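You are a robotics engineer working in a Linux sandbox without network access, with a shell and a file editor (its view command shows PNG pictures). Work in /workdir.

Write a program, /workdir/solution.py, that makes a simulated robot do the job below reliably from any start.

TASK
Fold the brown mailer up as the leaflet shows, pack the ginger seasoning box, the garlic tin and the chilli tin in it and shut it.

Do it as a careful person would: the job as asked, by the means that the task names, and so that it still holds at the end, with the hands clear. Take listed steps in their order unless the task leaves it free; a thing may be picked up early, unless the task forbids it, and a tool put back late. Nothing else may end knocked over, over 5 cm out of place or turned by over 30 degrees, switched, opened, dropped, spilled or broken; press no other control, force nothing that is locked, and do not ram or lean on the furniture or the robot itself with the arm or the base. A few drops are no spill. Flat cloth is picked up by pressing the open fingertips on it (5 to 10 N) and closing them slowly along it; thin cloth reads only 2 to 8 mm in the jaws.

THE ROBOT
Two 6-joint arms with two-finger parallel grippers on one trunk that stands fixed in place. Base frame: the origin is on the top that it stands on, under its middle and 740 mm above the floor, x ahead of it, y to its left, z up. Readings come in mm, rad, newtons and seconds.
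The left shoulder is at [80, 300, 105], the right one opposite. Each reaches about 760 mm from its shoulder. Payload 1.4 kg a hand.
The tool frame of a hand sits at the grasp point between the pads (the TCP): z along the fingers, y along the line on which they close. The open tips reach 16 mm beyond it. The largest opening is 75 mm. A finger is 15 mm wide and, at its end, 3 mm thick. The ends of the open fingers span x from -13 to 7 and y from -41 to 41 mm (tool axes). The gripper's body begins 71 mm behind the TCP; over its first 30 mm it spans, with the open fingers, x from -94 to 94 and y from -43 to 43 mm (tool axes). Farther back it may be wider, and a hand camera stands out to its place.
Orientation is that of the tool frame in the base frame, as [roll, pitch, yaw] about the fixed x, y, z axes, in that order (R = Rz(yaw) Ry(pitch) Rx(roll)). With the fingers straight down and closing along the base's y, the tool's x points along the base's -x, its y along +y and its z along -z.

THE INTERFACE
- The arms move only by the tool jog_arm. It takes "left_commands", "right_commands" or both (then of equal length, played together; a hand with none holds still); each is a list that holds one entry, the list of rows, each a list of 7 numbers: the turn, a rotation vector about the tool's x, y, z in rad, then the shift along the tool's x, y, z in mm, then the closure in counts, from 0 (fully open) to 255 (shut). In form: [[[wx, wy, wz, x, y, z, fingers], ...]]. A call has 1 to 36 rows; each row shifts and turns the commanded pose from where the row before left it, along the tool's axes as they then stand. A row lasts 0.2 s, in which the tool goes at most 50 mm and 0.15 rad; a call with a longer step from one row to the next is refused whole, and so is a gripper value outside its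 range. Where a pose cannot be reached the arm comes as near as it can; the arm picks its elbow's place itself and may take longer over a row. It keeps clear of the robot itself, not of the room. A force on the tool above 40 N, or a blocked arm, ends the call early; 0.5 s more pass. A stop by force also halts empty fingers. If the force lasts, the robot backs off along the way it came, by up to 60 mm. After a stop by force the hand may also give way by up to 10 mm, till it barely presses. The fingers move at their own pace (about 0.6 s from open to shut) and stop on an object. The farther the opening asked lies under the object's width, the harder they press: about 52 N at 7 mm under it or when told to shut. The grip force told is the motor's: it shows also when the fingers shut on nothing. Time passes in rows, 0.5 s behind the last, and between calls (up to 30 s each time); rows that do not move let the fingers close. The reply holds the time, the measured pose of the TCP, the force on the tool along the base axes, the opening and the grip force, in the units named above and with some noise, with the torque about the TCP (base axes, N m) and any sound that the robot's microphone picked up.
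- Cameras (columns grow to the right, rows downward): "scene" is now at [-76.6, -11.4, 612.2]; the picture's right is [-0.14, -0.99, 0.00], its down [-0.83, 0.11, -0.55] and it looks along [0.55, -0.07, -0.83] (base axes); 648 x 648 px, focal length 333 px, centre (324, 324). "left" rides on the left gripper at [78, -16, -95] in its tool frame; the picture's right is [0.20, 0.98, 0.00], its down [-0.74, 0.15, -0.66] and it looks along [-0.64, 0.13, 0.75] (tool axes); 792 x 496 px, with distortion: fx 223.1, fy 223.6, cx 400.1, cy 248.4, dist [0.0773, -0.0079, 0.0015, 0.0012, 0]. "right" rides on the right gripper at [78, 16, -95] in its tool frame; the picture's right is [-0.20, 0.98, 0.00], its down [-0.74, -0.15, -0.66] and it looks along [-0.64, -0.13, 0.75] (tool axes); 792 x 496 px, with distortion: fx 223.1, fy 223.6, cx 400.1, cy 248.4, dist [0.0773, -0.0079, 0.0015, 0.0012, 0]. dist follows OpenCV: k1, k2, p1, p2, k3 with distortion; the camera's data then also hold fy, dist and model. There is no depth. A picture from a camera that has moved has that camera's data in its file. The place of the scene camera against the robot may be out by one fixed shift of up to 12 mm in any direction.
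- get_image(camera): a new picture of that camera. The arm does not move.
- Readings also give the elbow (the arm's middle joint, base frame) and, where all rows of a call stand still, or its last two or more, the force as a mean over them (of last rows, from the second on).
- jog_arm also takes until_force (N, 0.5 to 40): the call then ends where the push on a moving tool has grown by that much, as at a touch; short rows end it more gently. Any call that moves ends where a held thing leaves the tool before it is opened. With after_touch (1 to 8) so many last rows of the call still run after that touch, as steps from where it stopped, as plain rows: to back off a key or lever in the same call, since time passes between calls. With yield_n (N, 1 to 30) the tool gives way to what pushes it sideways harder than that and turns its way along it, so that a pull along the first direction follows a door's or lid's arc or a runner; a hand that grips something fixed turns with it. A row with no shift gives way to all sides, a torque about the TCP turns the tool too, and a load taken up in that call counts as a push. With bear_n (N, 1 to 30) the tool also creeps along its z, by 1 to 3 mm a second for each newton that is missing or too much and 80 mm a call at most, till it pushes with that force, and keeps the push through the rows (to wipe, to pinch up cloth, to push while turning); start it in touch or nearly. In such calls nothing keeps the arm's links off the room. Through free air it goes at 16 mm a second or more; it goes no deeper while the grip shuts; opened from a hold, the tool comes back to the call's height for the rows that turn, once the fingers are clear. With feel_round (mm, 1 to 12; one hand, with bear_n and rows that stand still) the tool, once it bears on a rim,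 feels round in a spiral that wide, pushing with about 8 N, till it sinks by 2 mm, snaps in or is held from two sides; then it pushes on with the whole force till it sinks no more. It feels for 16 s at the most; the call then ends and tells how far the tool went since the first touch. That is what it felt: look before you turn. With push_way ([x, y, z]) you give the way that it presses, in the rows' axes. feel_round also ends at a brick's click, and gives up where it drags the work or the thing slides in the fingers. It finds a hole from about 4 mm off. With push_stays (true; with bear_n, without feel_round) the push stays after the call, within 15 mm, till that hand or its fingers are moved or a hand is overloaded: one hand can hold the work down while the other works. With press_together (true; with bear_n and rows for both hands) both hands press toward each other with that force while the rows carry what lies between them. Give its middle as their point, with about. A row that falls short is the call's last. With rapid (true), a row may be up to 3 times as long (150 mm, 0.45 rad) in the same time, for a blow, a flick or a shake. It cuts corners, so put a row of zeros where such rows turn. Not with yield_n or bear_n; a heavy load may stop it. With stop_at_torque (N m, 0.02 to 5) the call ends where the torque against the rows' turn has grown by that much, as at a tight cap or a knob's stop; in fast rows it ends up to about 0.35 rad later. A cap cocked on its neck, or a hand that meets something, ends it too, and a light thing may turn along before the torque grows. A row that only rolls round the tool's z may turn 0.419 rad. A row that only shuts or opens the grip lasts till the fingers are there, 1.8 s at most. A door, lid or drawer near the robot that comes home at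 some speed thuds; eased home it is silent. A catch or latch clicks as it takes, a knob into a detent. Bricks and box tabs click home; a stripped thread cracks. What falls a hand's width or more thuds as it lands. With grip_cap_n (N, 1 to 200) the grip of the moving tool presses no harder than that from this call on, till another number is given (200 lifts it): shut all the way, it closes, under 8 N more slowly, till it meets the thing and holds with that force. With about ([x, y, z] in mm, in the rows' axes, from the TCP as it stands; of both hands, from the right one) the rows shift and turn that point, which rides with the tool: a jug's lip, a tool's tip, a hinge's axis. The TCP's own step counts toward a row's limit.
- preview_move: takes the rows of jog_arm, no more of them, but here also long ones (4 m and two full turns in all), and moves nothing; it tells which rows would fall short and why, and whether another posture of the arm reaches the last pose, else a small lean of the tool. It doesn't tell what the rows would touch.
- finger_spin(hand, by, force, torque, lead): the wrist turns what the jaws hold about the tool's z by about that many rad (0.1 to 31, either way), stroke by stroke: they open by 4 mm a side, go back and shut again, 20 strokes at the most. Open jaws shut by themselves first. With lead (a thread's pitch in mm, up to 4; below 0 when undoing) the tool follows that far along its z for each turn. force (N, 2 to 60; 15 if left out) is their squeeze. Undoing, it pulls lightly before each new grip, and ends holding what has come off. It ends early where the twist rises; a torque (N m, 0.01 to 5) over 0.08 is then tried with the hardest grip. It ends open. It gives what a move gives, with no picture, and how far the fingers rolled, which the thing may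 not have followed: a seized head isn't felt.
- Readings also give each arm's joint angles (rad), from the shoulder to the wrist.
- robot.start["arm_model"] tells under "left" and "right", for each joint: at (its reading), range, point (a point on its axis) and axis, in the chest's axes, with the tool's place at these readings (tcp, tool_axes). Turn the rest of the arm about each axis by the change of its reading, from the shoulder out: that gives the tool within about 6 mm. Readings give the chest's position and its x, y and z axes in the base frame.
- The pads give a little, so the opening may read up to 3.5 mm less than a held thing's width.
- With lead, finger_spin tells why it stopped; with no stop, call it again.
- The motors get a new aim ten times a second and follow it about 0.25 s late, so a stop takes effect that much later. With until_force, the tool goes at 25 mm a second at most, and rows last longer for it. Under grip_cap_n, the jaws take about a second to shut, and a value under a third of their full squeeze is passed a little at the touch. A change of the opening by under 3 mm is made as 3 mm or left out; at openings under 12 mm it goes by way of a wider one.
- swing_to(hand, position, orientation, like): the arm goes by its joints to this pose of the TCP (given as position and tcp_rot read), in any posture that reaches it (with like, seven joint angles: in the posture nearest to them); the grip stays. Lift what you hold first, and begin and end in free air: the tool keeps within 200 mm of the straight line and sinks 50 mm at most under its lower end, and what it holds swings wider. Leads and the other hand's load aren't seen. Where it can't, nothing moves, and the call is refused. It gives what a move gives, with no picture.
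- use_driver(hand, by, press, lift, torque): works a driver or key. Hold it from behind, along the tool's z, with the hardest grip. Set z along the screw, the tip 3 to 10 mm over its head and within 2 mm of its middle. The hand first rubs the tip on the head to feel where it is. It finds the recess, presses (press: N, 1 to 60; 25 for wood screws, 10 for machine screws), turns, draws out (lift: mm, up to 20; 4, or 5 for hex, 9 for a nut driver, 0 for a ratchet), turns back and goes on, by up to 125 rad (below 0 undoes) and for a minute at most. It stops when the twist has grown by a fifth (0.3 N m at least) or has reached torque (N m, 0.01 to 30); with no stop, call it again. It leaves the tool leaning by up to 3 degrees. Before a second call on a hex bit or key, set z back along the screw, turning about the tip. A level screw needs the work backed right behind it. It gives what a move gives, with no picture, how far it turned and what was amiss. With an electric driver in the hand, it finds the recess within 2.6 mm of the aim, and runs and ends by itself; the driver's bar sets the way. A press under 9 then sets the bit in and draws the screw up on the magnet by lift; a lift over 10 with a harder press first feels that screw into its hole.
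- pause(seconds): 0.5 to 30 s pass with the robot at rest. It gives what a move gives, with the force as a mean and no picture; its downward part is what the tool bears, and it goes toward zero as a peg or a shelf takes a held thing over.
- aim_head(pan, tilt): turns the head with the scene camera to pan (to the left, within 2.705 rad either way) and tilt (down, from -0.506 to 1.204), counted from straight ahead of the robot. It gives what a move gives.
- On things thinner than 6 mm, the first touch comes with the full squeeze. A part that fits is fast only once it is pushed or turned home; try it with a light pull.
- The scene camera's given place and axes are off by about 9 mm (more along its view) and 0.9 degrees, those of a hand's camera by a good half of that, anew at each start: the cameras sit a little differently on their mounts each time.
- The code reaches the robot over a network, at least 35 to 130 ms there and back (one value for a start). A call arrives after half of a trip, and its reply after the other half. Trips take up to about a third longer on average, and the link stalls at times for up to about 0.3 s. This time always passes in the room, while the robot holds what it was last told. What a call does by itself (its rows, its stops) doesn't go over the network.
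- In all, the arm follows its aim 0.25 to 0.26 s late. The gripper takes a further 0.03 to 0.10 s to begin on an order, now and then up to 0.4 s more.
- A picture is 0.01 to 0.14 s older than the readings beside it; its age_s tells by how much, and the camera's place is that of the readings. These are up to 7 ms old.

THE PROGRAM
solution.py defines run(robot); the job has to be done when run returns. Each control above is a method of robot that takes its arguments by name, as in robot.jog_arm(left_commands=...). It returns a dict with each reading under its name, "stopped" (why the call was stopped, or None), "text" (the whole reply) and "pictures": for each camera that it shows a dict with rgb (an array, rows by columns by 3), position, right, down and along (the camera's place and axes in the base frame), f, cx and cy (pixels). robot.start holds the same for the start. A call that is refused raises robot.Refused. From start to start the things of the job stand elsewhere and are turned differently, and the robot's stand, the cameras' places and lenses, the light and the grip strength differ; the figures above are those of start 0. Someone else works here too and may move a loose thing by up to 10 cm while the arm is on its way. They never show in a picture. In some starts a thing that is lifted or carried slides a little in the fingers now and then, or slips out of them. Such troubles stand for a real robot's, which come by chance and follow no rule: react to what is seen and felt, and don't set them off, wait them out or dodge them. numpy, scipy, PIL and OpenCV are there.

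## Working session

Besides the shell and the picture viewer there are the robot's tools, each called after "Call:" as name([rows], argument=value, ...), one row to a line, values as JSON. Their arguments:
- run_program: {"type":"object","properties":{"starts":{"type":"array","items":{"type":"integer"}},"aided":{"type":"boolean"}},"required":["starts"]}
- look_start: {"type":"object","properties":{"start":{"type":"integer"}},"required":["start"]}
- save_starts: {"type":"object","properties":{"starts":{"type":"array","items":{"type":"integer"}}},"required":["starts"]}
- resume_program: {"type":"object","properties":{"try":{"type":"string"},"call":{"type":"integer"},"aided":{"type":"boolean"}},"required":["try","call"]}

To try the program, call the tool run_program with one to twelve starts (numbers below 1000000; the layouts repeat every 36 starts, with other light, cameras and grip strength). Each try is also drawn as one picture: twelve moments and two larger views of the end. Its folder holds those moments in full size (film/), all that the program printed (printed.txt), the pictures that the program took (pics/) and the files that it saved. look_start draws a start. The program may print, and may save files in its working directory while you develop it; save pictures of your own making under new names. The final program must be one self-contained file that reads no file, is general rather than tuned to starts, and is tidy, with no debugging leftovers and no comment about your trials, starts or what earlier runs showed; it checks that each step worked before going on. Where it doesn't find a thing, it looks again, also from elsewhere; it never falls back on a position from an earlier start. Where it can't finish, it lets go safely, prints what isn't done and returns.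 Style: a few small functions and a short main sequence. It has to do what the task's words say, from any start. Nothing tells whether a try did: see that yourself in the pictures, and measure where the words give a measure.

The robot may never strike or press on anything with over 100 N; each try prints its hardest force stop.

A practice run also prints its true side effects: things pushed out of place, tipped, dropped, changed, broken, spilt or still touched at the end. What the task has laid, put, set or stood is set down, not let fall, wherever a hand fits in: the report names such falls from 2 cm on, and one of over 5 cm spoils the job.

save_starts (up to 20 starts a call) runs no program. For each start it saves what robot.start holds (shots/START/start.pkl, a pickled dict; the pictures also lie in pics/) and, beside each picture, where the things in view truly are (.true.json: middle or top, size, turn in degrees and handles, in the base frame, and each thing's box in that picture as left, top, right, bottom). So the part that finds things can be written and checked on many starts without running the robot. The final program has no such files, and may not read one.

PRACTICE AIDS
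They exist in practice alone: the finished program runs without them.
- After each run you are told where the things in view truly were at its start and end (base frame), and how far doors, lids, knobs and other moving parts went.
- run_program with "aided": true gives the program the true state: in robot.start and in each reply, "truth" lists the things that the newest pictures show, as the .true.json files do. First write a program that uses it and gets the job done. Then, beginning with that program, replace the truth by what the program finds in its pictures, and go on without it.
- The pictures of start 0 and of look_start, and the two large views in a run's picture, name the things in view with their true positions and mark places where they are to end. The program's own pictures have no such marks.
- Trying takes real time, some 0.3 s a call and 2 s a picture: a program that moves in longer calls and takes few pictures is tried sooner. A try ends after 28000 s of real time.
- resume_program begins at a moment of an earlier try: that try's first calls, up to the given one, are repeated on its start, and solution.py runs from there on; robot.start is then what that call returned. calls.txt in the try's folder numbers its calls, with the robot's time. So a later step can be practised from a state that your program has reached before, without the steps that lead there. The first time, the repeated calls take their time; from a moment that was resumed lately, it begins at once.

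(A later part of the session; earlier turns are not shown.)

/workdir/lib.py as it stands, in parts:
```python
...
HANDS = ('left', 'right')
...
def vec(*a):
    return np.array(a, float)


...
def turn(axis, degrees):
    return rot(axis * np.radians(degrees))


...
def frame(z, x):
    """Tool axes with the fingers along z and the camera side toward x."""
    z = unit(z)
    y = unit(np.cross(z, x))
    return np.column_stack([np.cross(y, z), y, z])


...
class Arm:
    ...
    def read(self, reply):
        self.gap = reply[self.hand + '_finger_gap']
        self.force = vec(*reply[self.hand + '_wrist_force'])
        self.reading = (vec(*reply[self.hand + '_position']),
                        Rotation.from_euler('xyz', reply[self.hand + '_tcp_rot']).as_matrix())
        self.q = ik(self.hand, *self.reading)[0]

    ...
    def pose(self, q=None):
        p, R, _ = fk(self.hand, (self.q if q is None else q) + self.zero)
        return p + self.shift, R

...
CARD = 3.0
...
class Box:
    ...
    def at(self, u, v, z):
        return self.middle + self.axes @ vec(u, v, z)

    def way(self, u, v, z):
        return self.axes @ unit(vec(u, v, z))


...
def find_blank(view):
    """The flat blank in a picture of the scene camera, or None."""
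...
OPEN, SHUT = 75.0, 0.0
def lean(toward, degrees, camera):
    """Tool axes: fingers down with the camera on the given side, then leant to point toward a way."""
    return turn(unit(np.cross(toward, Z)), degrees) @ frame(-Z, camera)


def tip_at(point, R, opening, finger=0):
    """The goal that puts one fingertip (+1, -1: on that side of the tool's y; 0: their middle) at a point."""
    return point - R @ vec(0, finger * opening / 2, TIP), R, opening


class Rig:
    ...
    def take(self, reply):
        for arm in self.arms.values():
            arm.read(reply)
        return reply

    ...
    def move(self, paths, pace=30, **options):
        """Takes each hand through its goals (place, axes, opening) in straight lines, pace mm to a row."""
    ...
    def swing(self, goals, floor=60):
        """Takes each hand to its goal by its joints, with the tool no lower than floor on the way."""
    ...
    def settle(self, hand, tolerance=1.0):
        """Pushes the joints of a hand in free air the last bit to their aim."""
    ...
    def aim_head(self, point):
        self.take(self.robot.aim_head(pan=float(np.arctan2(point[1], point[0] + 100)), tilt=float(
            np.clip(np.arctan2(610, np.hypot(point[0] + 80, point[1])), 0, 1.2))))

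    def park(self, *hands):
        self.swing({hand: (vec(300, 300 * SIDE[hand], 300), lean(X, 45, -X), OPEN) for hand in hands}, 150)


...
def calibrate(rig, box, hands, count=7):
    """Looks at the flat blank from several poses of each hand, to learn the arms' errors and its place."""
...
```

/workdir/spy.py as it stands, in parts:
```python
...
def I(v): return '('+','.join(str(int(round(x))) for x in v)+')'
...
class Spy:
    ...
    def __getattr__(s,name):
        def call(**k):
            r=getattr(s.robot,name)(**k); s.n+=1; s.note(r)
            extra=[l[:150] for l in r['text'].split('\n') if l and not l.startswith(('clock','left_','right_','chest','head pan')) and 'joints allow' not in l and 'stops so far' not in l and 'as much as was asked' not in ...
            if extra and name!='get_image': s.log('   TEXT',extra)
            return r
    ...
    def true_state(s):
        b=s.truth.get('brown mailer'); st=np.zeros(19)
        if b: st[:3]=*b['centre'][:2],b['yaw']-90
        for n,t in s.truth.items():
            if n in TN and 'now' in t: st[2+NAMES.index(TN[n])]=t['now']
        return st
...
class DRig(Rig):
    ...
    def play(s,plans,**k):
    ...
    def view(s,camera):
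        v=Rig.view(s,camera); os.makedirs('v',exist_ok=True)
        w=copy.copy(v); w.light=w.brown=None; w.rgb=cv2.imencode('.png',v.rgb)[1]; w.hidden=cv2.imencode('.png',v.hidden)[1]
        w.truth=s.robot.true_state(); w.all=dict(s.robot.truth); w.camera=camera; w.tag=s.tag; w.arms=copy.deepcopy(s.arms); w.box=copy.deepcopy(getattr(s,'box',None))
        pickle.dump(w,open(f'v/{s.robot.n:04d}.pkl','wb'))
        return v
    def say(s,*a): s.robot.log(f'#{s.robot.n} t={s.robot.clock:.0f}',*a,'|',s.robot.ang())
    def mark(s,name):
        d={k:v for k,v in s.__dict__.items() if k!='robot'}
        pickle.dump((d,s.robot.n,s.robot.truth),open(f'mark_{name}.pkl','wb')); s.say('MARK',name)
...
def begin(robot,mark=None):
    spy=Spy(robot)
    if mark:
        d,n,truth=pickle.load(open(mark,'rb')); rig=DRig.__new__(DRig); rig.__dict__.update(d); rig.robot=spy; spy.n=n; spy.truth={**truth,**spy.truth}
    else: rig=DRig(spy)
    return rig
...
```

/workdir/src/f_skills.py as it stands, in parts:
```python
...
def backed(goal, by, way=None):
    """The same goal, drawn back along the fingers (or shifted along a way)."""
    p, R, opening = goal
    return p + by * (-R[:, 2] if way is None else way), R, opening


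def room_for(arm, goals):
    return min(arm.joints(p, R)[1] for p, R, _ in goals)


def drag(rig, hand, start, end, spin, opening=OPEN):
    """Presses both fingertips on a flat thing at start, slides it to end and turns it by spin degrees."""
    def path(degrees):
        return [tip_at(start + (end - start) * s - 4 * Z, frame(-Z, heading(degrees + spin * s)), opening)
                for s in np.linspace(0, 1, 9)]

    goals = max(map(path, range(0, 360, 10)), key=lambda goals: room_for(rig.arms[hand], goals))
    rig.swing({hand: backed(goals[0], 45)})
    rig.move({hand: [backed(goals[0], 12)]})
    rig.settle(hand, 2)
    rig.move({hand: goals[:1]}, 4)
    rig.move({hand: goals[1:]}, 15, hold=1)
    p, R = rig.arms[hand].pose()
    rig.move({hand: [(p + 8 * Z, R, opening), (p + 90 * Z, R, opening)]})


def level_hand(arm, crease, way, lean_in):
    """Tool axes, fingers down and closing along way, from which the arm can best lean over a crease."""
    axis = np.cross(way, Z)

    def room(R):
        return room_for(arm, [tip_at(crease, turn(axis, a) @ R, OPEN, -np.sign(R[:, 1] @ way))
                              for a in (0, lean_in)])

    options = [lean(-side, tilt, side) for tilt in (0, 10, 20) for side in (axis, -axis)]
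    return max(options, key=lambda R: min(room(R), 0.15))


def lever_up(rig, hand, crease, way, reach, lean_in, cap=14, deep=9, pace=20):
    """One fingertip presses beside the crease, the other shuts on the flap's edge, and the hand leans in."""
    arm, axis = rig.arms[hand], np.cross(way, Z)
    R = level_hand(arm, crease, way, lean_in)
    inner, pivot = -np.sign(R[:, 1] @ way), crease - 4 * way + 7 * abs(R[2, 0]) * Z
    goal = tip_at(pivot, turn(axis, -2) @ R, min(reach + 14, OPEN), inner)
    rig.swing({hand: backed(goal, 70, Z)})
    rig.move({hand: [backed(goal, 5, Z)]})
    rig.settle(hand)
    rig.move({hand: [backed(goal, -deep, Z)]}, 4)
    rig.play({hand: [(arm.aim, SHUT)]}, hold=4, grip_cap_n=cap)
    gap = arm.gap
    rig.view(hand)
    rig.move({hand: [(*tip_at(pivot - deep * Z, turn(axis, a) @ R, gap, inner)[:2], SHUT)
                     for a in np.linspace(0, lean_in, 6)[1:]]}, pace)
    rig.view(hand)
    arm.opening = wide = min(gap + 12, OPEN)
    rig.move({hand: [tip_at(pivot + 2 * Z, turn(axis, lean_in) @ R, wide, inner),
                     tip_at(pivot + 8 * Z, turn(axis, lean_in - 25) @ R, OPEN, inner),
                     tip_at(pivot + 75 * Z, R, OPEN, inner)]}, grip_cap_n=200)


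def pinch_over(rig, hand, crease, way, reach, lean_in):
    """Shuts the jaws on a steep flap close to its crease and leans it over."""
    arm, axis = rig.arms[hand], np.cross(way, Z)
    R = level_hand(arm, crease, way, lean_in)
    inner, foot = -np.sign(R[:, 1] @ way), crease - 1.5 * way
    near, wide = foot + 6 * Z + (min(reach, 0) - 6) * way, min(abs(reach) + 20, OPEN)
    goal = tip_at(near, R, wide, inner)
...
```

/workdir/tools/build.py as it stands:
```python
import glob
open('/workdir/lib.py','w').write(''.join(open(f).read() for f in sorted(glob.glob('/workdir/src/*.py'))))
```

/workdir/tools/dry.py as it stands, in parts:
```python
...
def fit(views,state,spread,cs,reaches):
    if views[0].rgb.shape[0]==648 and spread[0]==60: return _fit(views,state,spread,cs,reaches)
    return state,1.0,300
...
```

```bash
cd /workdir && for s in 20 56 92 128; do grep -v "MARK" runs/016_start$s/log.txt | sed 's/T([0-9,-]*)[0-9]* //' | cut -c1-330; echo; done
```

```text
#17 t=37 cal 0.62 [246.4 114.1  14.2] [-0.   0.4 -0.6  1.  -0.2 -4.5  0.   0.  -0.2 -7.9  4.6  6.1  0.3 -0.5  0.1] | 
#29 t=59  [-2>0 g67 F20 t-2,-4] [7>10 g64 F19 t-1,-3] [13>16 g64 F19 t-1,-3] [19>22 g64 F20 t-1,-2] [25>5 g46 F12 t5,-1] [30>5 g25 F0 t13,1] | fr=5
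#31 t=62 look [253.3 114.7  13.6   4.3] 0.95 150 | fr=5
#43 t=81  [-2>4 g66 F19 t-2,-4] [6>14 g66 F19 t-3,-3] [13>21 g66 F21 t-2,-3] [19>7 g51 F15 t5,-2] [24>7 g36 F5 t9,-1] | fr=7
#45 t=83 look [256.9 114.3  13.7   6.7] 0.96 150 | fr=7
#61 t=106  [-2>7 g66 F19 t-1,-4] [7>16 g61 F17 t2,-3] [13>22 g60 F19 t1,-3] [19>28 g60 F18 t1,-2] [26>34 g60 F17 t2,-1] [32>40 g60 F18 t2,-1] [38>47 g59 F17 t2,-0] [44>53 g59 F12 t2,-0] [50>59 g59 F12 t2,0] | fr=59
#63 t=109 look [259.7 115.4  13.4  25.4] 0.92 149 | fr=25
#79 t=132  [-3>26 g56 F20 t1,-4] [8>37 g54 F21 t1,-3] [13>42 g54 F19 t1,-3] [20>49 g54 F20 t1,-2] [26>55 g53 F22 t1,-2] [32>61 g53 F21 t0,-2] [38>68 g53 F20 t0,-1] [44>74 g53 F16 t1,-0] [51>81 g52 F14 t2,-0] | fr=81
#81 t=135 look [264.7 117.3  13.7  39.7] 0.95 156 | fr=39
#90 t=151  [-3>46 g42 F22 t-0,-4] [6>73 g25 F19 t1,-3] [10>91 g10 F17 t2,-3] | fr=91
#92 t=153 look [266.4 117.5  14.1  46. ] 0.93 162 | fr=46
#98 t=161 shut 1.9 | fr=90
#100 t=162 held 10 0 1.9 (2,0,4) | fr=99
#102 t=165 look [259.  114.6  14.9  51.4] 0.94 149 | fr=51
#108 t=173 shut 1.9 | fr=90
#110 t=175 held 25 0 2.1 (-2,-1,10) | fr=114
#112 t=178 look [262.5 113.7  14.9  58.3] 0.93 154 | fr=58
#119 t=186 shut 2.1 | fr=90
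#121 t=189 held 40 0 2.1 (-2,0,6) | fr=130
#123 t=192 look [266.2 112.2  15.4  67.4] 0.9 162 | fr=66
#129 t=199 shut 2.1 | fr=90
#131 t=202 held 52 0 2.2 (-2,1,8) | fr=140 fe+=-4 fe-=-4
#133 t=205 look [267.7 110.2  15.8  74.4] 0.87 155 | fr=73
#134 t=221 wait | fr=73
#135 t=237 wait | fr=73

#17 t=37 cal 0.49 [246.  114.8  14.6] [-0.   0.4  0.1  0.3 -0.1 -3.9  0.   0.  -1.5  8.4 -1.1 -1.8  0.1 -0.7 -0.1] | 
#30 t=59  [-2>0 g66 F24 t-2,-7] [7>10 g65 F27 t-3,-6] [13>17 g65 F27 t-3,-6] [19>23 g65 F28 t-3,-7] [25>6 g46 F25 t6,-4] [31>6 g30 F22 t13,-2] | fr=6
#32 t=61 look [257.7 119.1  14.7   5.1] 0.95 157 | fr=6
   TEXT ['stopped in row 2 (left hand): the force on the tool passed its limit at 40 N (the readings are from after the stop); the commanded pose is now the mea']
#46 lever L(330,186,21) e(6,3,19) F(-6,-1,13) g59 STOP stopped in row 2 (left hand): the force on the tool passed i | fr=48
#46 t=82  [-2>6 g67 F25 t-3,-6] [6>15 g66 F25 t-4,-6] [13>22 g66 F27 t-4,-5] [20>28 g60 F25 t4,-5] [25>34 g60 F28 t3,-6] [32>40 g60 F29 t2,-6] | fr=48
#48 t=85 look [257.9 120.3  14.5  15.9] 0.97 151 | fr=18
   TEXT ['stopped in row 2 (left hand): the force on the tool passed its limit at 40 N (the readings are from after the stop); the commanded pose is now the mea']
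#59 lever L(328,190,10) e(-1,4,13) F(-2,-2,17) g63 STOP stopped in row 2 (left hand): the force on the tool passed i | fr=39
#59 t=102  [-3>15 g68 F30 t-6,-9] [6>26 g67 F29 t-6,-9] [12>32 g66 F33 t-6,-8] | fr=39
#61 t=104 look [260.1 119.4  13.7  18.6] 0.96 162 | fr=20
   TEXT ['stopped in row 2 (left hand): the force on the tool passed its limit at 40 N (the readings are from after the stop); the commanded pose is now the mea']
#72 lever L(317,186,4) e(-13,3,7) F(-4,-2,17) g33 STOP stopped in row 2 (left hand): the force on the tool passed i | fr=80
#72 t=123  [-3>20 g65 F30 t-5,-9] [5>48 g52 F30 t-4,-8] [11>63 g44 F29 t-3,-8] | fr=80
#74 t=125 look [264.3 119.7  14.3  37.8] 0.92 162 | fr=38
   TEXT ['stopped in row 1 (left hand): the force on the tool passed its limit at 40 N (the readings are from after the stop); the commanded pose is now the mea']
#82 lever L(329,187,-3) e(-6,2,9) F(2,-3,16) g52 STOP stopped in row 1 (left hand): the force on the tool passed i | fr=41
#84 t=136  [-3>41 g52 F16 t-3,-5] [5>64 g38 F29 t-5,-8] [9>82 g24 F30 t-4,-8] | fr=82
#86 t=138 look [268.  120.1  14.8  40.3] 0.91 159 | fr=40
   TEXT ['stopped in row 1 (left hand): the force on the tool passed its limit at 40 N (the readings are from after the stop); the commanded pose is now the mea']
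#94 lever L(330,188,-3) e(-7,3,9) F(2,-3,14) g50 STOP stopped in row 1 (left hand): the force on the tool passed i | fr=42
#96 t=149  [-3>42 g50 F14 t-4,-5] [4>65 g36 F28 t-5,-8] [9>84 g21 F31 t-4,-8] | fr=84
#98 t=152 look [270.  120.6  15.3  41.4] 0.92 161 | fr=41
#104 t=159 shut 2.2 | fr=89
#106 t=160 held 10 0 2.2 (2,-2,4) | fr=99
#108 t=164 look [262.7 115.4  16.7  50.8] 0.96 183 | fr=50
#114 t=171 shut 2.2 | fr=89
#116 t=173 held 25 0 2.2 (-2,0,7) | fr=114
#118 t=175 look [263.7 113.8  17.2  58.3] 0.92 184 | fr=58
#124 t=182 shut 1.9 | fr=90
#126 t=185 held 40 0 2.2 (-2,-1,6) | fr=130
#128 t=188 look [261.7 113.1  17.4  66.2] 0.91 187 | fr=66
#134 t=195 shut 1.9 | fr=90
#136 t=198 held 52 0 2.2 (-3,1,8) | fr=141 fe+=-10 fe-=-10
#138 t=201 look [257.4 111.3  17.2  73.4] 0.91 178 | fr=74
#139 t=217 wait | fr=74
#140 t=232 wait | fr=74

#17 t=38 cal 0.57 [245.9 114.1  14.7] [-0.   0.5 -0.   0.2 -0.1 -4.4  0.1  0.  -0.5 -3.2 -2.8  2.2 -0.2 -0.  -0.3] | 
   TEXT ['stopped in row 2 (left hand): the force on the tool passed its limit at 44 N (the readings are from after the stop); the commanded pose is now the mea']
#30 lever L(318,182,18) e(5,4,17) F(-5,-1,12) g56 STOP stopped in row 2 (left hand): the force on the tool passed i | fr=9
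#30 t=61  [-3>0 g66 F28 t-3,-6] [7>10 g65 F28 t-3,-5] [13>16 g60 F26 t1,-6] [19>22 g60 F28 t1,-6] [25>28 g60 F31 t0,-6] | fr=9
#32 t=63 look [245.1 113.4  14.9   7.6] 0.96 143 | fr=9
#42 t=80  [-1>0 g62 F38 t6,-9] [7>6 g45 F32 t7,-8] [11>6 g17 F29 t11,-7] | fr=6
#44 t=82 look [251.9 110.   13.1   6. ] 0.96 147 | fr=7
   TEXT ['stopped in row 1 (left hand): the force on the tool passed its limit at 40 N (the readings are from after the stop); the commanded pose is now the mea']
#52 lever L(329,176,-2) e(0,2,10) F(3,-3,14) g75 STOP stopped in row 1 (left hand): the force on the tool passed i | fr=7
   TEXT ['stopped in row 2 (left hand): the force on the tool passed its limit at 41 N (the readings are from after the stop); the commanded pose is now the mea']
#57 lever L(331,177,16) e(7,4,14) F(-5,-3,16) g59 STOP stopped in row 2 (left hand): the force on the tool passed i | fr=37
#57 t=96  [-2>7 g75 F14 t-4,-4] [6>17 g68 F31 t-3,-8] [13>23 g60 F30 t5,-7] [19>29 g60 F32 t5,-7] [25>35 g60 F38 t6,-7] | fr=37
#59 t=99 look [256.  100.9  15.   12. ] 0.95 145 | fr=12
   TEXT ['stopped in row 1 (left hand): the force on the tool passed its limit at 40 N (the readings are from after the stop); the commanded pose is now the mea']
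#67 lever L(326,172,-2) e(-5,4,10) F(2,-3,16) g71 STOP stopped in row 1 (left hand): the force on the tool passed i | fr=12
   TEXT ['stopped in row 2 (left hand): the force on the tool passed its limit at 43 N (the readings are from after the stop); the commanded pose is now the mea']
#71 lever L(326,172,14) e(-1,5,14) F(-5,-2,20) g57 STOP stopped in row 2 (left hand): the force on the tool passed i | fr=39
#71 t=111  [-2>12 g71 F16 t-6,-4] [5>21 g62 F29 t-4,-8] [12>28 g59 F32 t-1,-7] [18>34 g59 F37 t-1,-7] | fr=39
#73 t=114 look [255.9 100.5  14.7  13.4] 0.96 144 | fr=13
   TEXT ['stopped in row 1 (left hand): the force on the tool passed its limit at 40 N (the readings are from after the stop); the commanded pose is now the mea']
#81 lever L(327,171,-2) e(-4,4,10) F(2,-3,17) g69 STOP stopped in row 1 (left hand): the force on the tool passed i | fr=13
   TEXT ['stopped in row 2 (left hand): the force on the tool passed its limit at 43 N (the readings are from after the stop); the commanded pose is now the mea']
#85 lever L(326,171,13) e(1,5,14) F(-3,-3,14) g59 STOP stopped in row 2 (left hand): the force on the tool passed i | fr=39
#85 t=127  [-2>13 g69 F17 t-4,-4] [6>22 g61 F30 t-2,-7] [12>28 g59 F33 t-1,-8] [19>35 g59 F36 t-0,-7] | fr=39
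#87 t=129 look [254.1  99.5  14.8  15.7] 0.97 144 | fr=16
   TEXT ['stopped in row 2 (left hand): the force on the tool passed its limit at 42 N (the readings are from after the stop); the commanded pose is now the mea']
#99 lever L(326,170,14) e(4,5,15) F(-4,-3,18) g56 STOP stopped in row 2 (left hand): the force on the tool passed i | fr=43
#99 t=149  [-3>15 g65 F35 t-5,-9] [7>26 g60 F31 t-1,-8] [13>32 g58 F34 t1,-7] [19>38 g58 F36 t1,-7] | fr=43
#101 t=151 look [255.3  99.8  14.6  17.7] 0.96 142 | fr=18
#102 t=167 wait | fr=18
#103 t=182 wait | fr=18

#17 t=34 cal 0.7 [245.5 114.   14.3] [ 0.   0.6 -0.3  0.7 -0.2 -4.4  0.   0.  -0.6 13.8 -1.5 -9.8  0.2 -0.4 -0.1] | 
   TEXT ['stopped in row 2 (left hand): the force on the tool passed its limit at 43 N (the readings are from after the stop); the commanded pose is now the mea']
#29 lever L(315,181,15) e(0,2,18) F(-5,-2,16) g64 STOP stopped in row 2 (left hand): the force on the tool passed i | fr=8
#29 t=55  [-3>0 g67 F27 t-4,-6] [6>10 g67 F29 t-4,-5] [12>17 g66 F27 t-4,-7] [19>24 g66 F33 t-4,-7] | fr=8
#31 t=58 look [247.8 114.1  13.8   6.9] 0.98 156 | fr=8
   TEXT ['stopped in row 2 (left hand): the force on the tool passed its limit at 42 N (the readings are from after the stop); the commanded pose is now the mea']
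#41 lever L(321,183,6) e(-1,4,11) F(0,-2,17) g75 STOP stopped in row 2 (left hand): the force on the tool passed i | fr=9
#41 t=73  [-3>6 g74 F33 t-8,-9] [5>16 g73 F36 t-8,-8] | fr=9
#43 t=76 look [251.7 114.2  11.8   7.5] 0.95 154 | fr=9
   TEXT ['stopped in row 2 (left hand): the force on the tool passed its limit at 41 N (the readings are from after the stop); the commanded pose is now the mea']
#53 lever L(326,180,8) e(-2,4,13) F(-1,-3,16) g71 STOP stopped in row 2 (left hand): the force on the tool passed i | fr=8
#53 t=91  [-3>7 g71 F37 t-9,-9] [5>16 g71 F36 t-9,-8] | fr=8
#55 t=94 look [255.2 113.   12.1   7.3] 0.93 156 | fr=8
   TEXT ['stopped in row 2 (left hand): the force on the tool passed its limit at 41 N (the readings are from after the stop); the commanded pose is now the mea']
#65 lever L(330,180,8) e(-2,4,13) F(-1,-2,18) g75 STOP stopped in row 2 (left hand): the force on the tool passed i | fr=8
#65 t=110  [-3>6 g74 F32 t-9,-9] [5>16 g73 F34 t-9,-8] | fr=8
#67 t=112 look [264.9 103.8  13.9   7.1] 0.91 161 | fr=8
   TEXT ['stopped in row 2 (left hand): the force on the tool passed its limit at 45 N (the readings are from after the stop); the commanded pose is now the mea']
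#78 lever L(337,172,10) e(-1,4,12) F(-2,-2,17) g71 STOP stopped in row 2 (left hand): the force on the tool passed i | fr=24
#78 t=128  [-3>6 g74 F32 t-9,-9] [5>16 g74 F31 t-9,-8] [11>24 g73 F39 t-9,-8] | fr=24
#80 t=131 look [271.7  97.7  14.6   7.6] 0.93 162 | fr=9
   TEXT ['stopped in row 2 (left hand): the force on the tool passed its limit at 41 N (the readings are from after the stop); the commanded pose is now the mea']
#91 lever L(342,167,11) e(-3,4,14) F(-3,-2,14) g72 STOP stopped in row 2 (left hand): the force on the tool passed i | fr=8
#91 t=148  [-3>7 g74 F30 t-9,-9] [5>16 g73 F32 t-9,-8] [11>24 g73 F35 t-8,-8] | fr=8
#93 t=150 look [280.   91.6  15.4   7.3] 0.91 162 | fr=8
#94 t=166 wait | fr=8
#95 t=181 wait | fr=8
```

```bash
cd /workdir
python3 - <<'E'
s=open('src/f_skills.py').read()
i=s.index('def drag(')
s=s[:i]+'''def level_hand(arm, crease, way, lean_in):
    """Tool axes, fingers down and closing along way, from which the arm can best lean over a crease."""
    axis = np.cross(way, Z)

    def room(R):
        return room_for(arm, [tip_at(crease, turn(axis, a) @ R, OPEN, -np.sign(R[:, 1] @ way))
                              for a in (0, lean_in)])

    options = [lean(-side, tilt, side) for tilt in (0, 10, 20) for side in (axis, -axis)]
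    return max(options, key=lambda R: min(room(R), 0.15))


def lever_up(rig, hand, crease, way, reach, lean_in=46, cap=22, deep=8):
    """One fingertip presses into the crease, the other shuts on the flap's edge, and the hand leans in."""
    arm, axis = rig.arms[hand], np.cross(way, Z)
    R = level_hand(arm, crease, way, lean_in)
    inner, pivot = -np.sign(R[:, 1] @ way), crease - 2 * way + 7 * abs(R[2, 0]) * Z
    goal = tip_at(pivot, turn(axis, -2) @ R, min(reach + 10, OPEN), inner)
    rig.swing({hand: backed(goal, 70, Z)})
    rig.move({hand: [backed(goal, 4, Z)]})
    rig.settle(hand, 1.5)
    rig.move({hand: [backed(goal, -deep, Z)]}, 4)
    rig.play({hand: [(arm.aim, SHUT)]}, hold=4, grip_cap_n=cap)
    gap = arm.gap
    rig.move({hand: [(*tip_at(pivot - deep * Z, turn(axis, a) @ R, gap, inner)[:2], SHUT)
                     for a in np.linspace(0, lean_in, 6)[1:]]}, 20)
    arm.opening = wide = min(gap + 12, OPEN)
    rig.move({hand: [tip_at(pivot + 3 * Z, turn(axis, lean_in) @ R, wide, inner),
                     tip_at(pivot + 12 * Z, turn(axis, lean_in - 25) @ R, OPEN, inner),
                     tip_at(pivot + 80 * Z, R, OPEN, inner)]}, grip_cap_n=200)


def pinch(rig, hand, crease, way, reach, R):
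    """Shuts the jaws from above on a steep flap close to its crease, which brings it upright."""
    inner, foot = -np.sign(R[:, 1] @ way), crease - 1.5 * way
    goal = tip_at(foot + 7 * Z + (min(reach, 0) - 6) * way, R, min(abs(reach) + 20, OPEN), inner)
    rig.swing({hand: backed(goal, 70, Z)})
    rig.move({hand: [goal]})
    rig.settle(hand, 3)
    rig.move({hand: [tip_at(foot + 7 * Z, R, SHUT)]}, 4, hold=2)


def carry(rig, hand, box, place, v=0):
    """Takes the blank by its raised front wall to a place (x, y, heading), turning it to the left."""
    arm, spin = rig.arms[hand], (place[2] - box.state[2] + 45) % 360 - 45

    def path(side):
        poses = [(box.middle + (vec(*place[:2], 0) - box.middle) * min(2 * s, 1), turn(Z, spin * s) @ box.axes)
                 for s in np.linspace(0, 1, 13)]
        return [tip_at(p + A @ vec(55, v, 10.5), frame(-Z, side * A[:, 1]), SHUT) for p, A in poses]

    goals = max(map(path, (1, -1)), key=lambda goals: room_for(arm, goals))
    pinch(rig, hand, box.at(56.5, v, CARD), box.way(1, 0, 0), 63.5 * np.cos(np.radians(box['front'])), goals[0][1])
    rig.move({hand: goals[1:]}, 25)
    rig.settle(hand, 2)
    p, R, _ = arm.goal
    rig.move({hand: [(p, R, 30), (p + 30 * Z, R, 60), (p + 110 * Z, R, OPEN)]}, 20)
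    box.state[:3] = place


def press_over(rig, hand, crease, way, reach, peak):
    """Pinches a steep flap, leans it over, and presses it on down to the peak angle with the outer finger."""
    arm, axis = rig.arms[hand], np.cross(way, Z)
    R = level_hand(arm, crease, way, 38)
    outer, hinge = np.sign(R[:, 1] @ way), crease - 1.5 * Z

    def on_flap(radius, angle, lean_in, opening):
        point = hinge + turn(axis, angle) @ (radius * way - 1.5 * Z)
        return tip_at(point, turn(axis, lean_in) @ R, opening, outer)

    pinch(rig, hand, crease, way, reach, R)
    rig.move({hand: [on_flap(8, 90 + a, a, SHUT) for a in (12, 25, 38)]}, 20)
    rig.move({hand: [on_flap(10, 130, 38, 12), on_flap(40, 135, 38, 12), on_flap(44, 140, 20, 30),
                     on_flap(45, 145, 0, 45)]}, 10)
    rig.move({hand: [on_flap(45, a, 0, 45) for a in np.linspace(145, peak, 4)[1:]]}, 6, hold=1)
    rig.say('pressed', I(arm.force), I(rig.take(rig.robot.pause(seconds=1))[hand + '_wrist_force']))
    rig.move({hand: [on_flap(45, 140, 0, 45), on_flap(50, 110, 0, 45), on_flap(90, 95, 0, 45)]}, 20)


def hold_down(rig, hand, point, R, opening=40):
    goal = tip_at(point + 7 * abs(R[2, 0]) * Z, R, opening)
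    rig.swing({hand: backed(goal, 80, Z)})
    rig.move({hand: [backed(goal, 6, Z)]})
    rig.settle(hand, 3)
    rig.move({hand: [backed(goal, -(7 + 25 * (1 - R[2, 2] ** 2)), Z)]}, 5)


def let_go(rig, hand, up=90):
    p, R = rig.arms[hand].pose()
    rig.move({hand: [(p + 6 * Z, R, rig.arms[hand].opening), (p + up * Z, R, rig.arms[hand].opening)]})


'''
open('src/f_skills.py','w').write(s)
E
echo "
def I(v): return '('+','.join(str(int(round(x))) for x in v)+')'" > src/z_dev.py
python3 tools/build.py; sed -i "s/and 'picture' not in l.lower()\[:40\]\]/and 'picture' not in l.lower()[:40] and not l.startswith('stopped in')]/" spy.py
cat > solution.py <<'E'
import sys; sys.path.insert(0,'/workdir')
from spy import *
def look(rig,box,hand):
    v=rig.view(hand); box.state[3:]=rig.robot.true_state()[3:]; sp=np.zeros(19); sp[:3]=20,20,8; sp[3]=3
    st,sh,n=fit([v],box.state,sp,(1,0.3),(25,15,10,5,2.5)); box.state=st; rig.say('look',st[:4],round(sh,2),n)
@guarded
def run(robot):
    rig=begin(robot); box=rig.box=find_blank(rig.view('scene'))
    rig.loud=False; rig.park(*HANDS); h='left'
    r=calibrate(rig,box,[h]); rig.say('cal',round(r,2),box.state[:3],rig.arms[h].error)
    def geo(v=None):
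        if v is None: v=min((-45,45),key=lambda v:box.at(56.5,v,3)[0])
        return box.at(56.5,v,3),box.way(1,0,0),63.5*np.cos(np.radians(box['front']))
    for i in range(6):
        if box['front']>35: break
        rig.tag='lever'; lever_up(rig,h,*geo()); look(rig,box,h)
    rig.mark('levered'); rig.tag='carry'; rig.loud=True
    X0={20:255,23:215}[START%36]
    carry(rig,h,box,vec(X0,0,180),v=-30); look(rig,box,h); rig.loud=False
    rig.park(h); rig.aim_head(box.middle); rig.view('scene')
    r=calibrate(rig,box,HANDS,5); rig.say('cal',round(r,2),box.state[:3],rig.arms[h].error,rig.arms['right'].error); rig.mark('placed')
    rig.loud=True; rig.tag='press'
    press_over(rig,h,*geo(-45),{20:160,23:182}[START%36]); look(rig,box,h); rig.park(h); rig.view('scene'); rig.mark('front')
    rig.tag='hold'; hold_down(rig,h,box.at(-20,-60,3),lean(-Y,40,Y))
    o='right'; rig.tag='lid down'; R=lean(Y,20,-Y)
    hinge=box.at(-119.5,30,3); arc=lambda a: tip_at(hinge+70*vec(np.cos(np.radians(a)),0,np.sin(np.radians(a))),R,SHUT)
    rig.swing({o:backed(arc(0),70,Z)})
    for a in (-15,-30,-45):
        if rig.move({o:[arc(a)]},6,until_force=15): break
    rig.view('scene'); let_go(rig,o,120); rig.view('scene'); rig.say('lid after')
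    rig.tag='front back'; hinge=box.at(56.5,55,1.5); R=lean(Y,20,-Y)
    arc=lambda a: tip_at(hinge+turn(Y,a)@vec(-48,0,5),R,SHUT)
    for low in (40,20,3):
        rig.swing({o:backed(arc(115),70,Z)}); rig.move({o:[arc(a) for a in np.linspace(115,low,8)]},12); rig.say('F',I(rig.take(rig.robot.pause(seconds=1))['right_wrist_force']))
        rig.move({o:[arc(a) for a in np.linspace(low,115,6)]+[backed(arc(115),70,Z)]},25)
    let_go(rig,h); rig.view('scene'); rig.mark('end')
E
for s in 20 23; do python3 tools/dry.py $s; done
```

```text
Traceback (most recent call last):
  File "/workdir/spy.py", line 72, in run
    try: f(robot)
         ~^^^^^^^
  File "/workdir/solution.py", line 19, in run
    carry(rig,h,box,vec(X0,0,180),v=-30); look(rig,box,h); rig.loud=False
    ~~~~~^^^^^^^^^^^^^^^^^^^^^^^^^^^^^^^
  File "/workdir/lib.py", line 712, in carry
    rig.move({hand: goals[1:]}, 25)
    ~~~~~~~~^^^^^^^^^^^^^^^^^^^^^^^
  File "/workdir/lib.py", line 535, in move
    raise Failed(f'the {hand} arm cannot reach {np.round(p + shift * s)}')
lib.Failed: the left arm cannot reach [214.  47.  26.]

dry time 114
Traceback (most recent call last):
  File "/workdir/spy.py", line 72, in run
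    try: f(robot)
         ~^^^^^^^
  File "/workdir/solution.py", line 19, in run
    carry(rig,h,box,vec(X0,0,180),v=-30); look(rig,box,h); rig.loud=False
    ~~~~~^^^^^^^^^^^^^^^^^^^^^^^^^^^^^^^
  File "/workdir/lib.py", line 712, in carry
    rig.move({hand: goals[1:]}, 25)
    ~~~~~~~~^^^^^^^^^^^^^^^^^^^^^^^
  File "/workdir/lib.py", line 535, in move
    raise Failed(f'the {hand} arm cannot reach {np.round(p + shift * s)}')
lib.Failed: the left arm cannot reach [178.  49.  26.]

dry time 123
```

```bash
cd /workdir && ls src tools runs | head -100
```

```text
runs:
003_start31
004_start21
005_start0
005_start21
006_start0
006_start21
007_start21
008_start21
008_start57
008_start93
009_start23
009_start59
010_start131
010_start23
010_start59
010_start95
011_start21
011_start57
012_start21
012_start57
013_start0
013_start21
013_start23
013_start59
014_start19
014_start20
014_start21
015_start0
015_start19
015_start20
016_start128
016_start20
016_start56
016_start92

src:
a_geometry.py
b_arm.py
c_box.py
d_view.py
e_rig.py
f_skills.py
z_dev.py

tools:
build.py
cam.py
crop.py
dry.py
m1.py
mont.py
side.py
top.py
v.py
```

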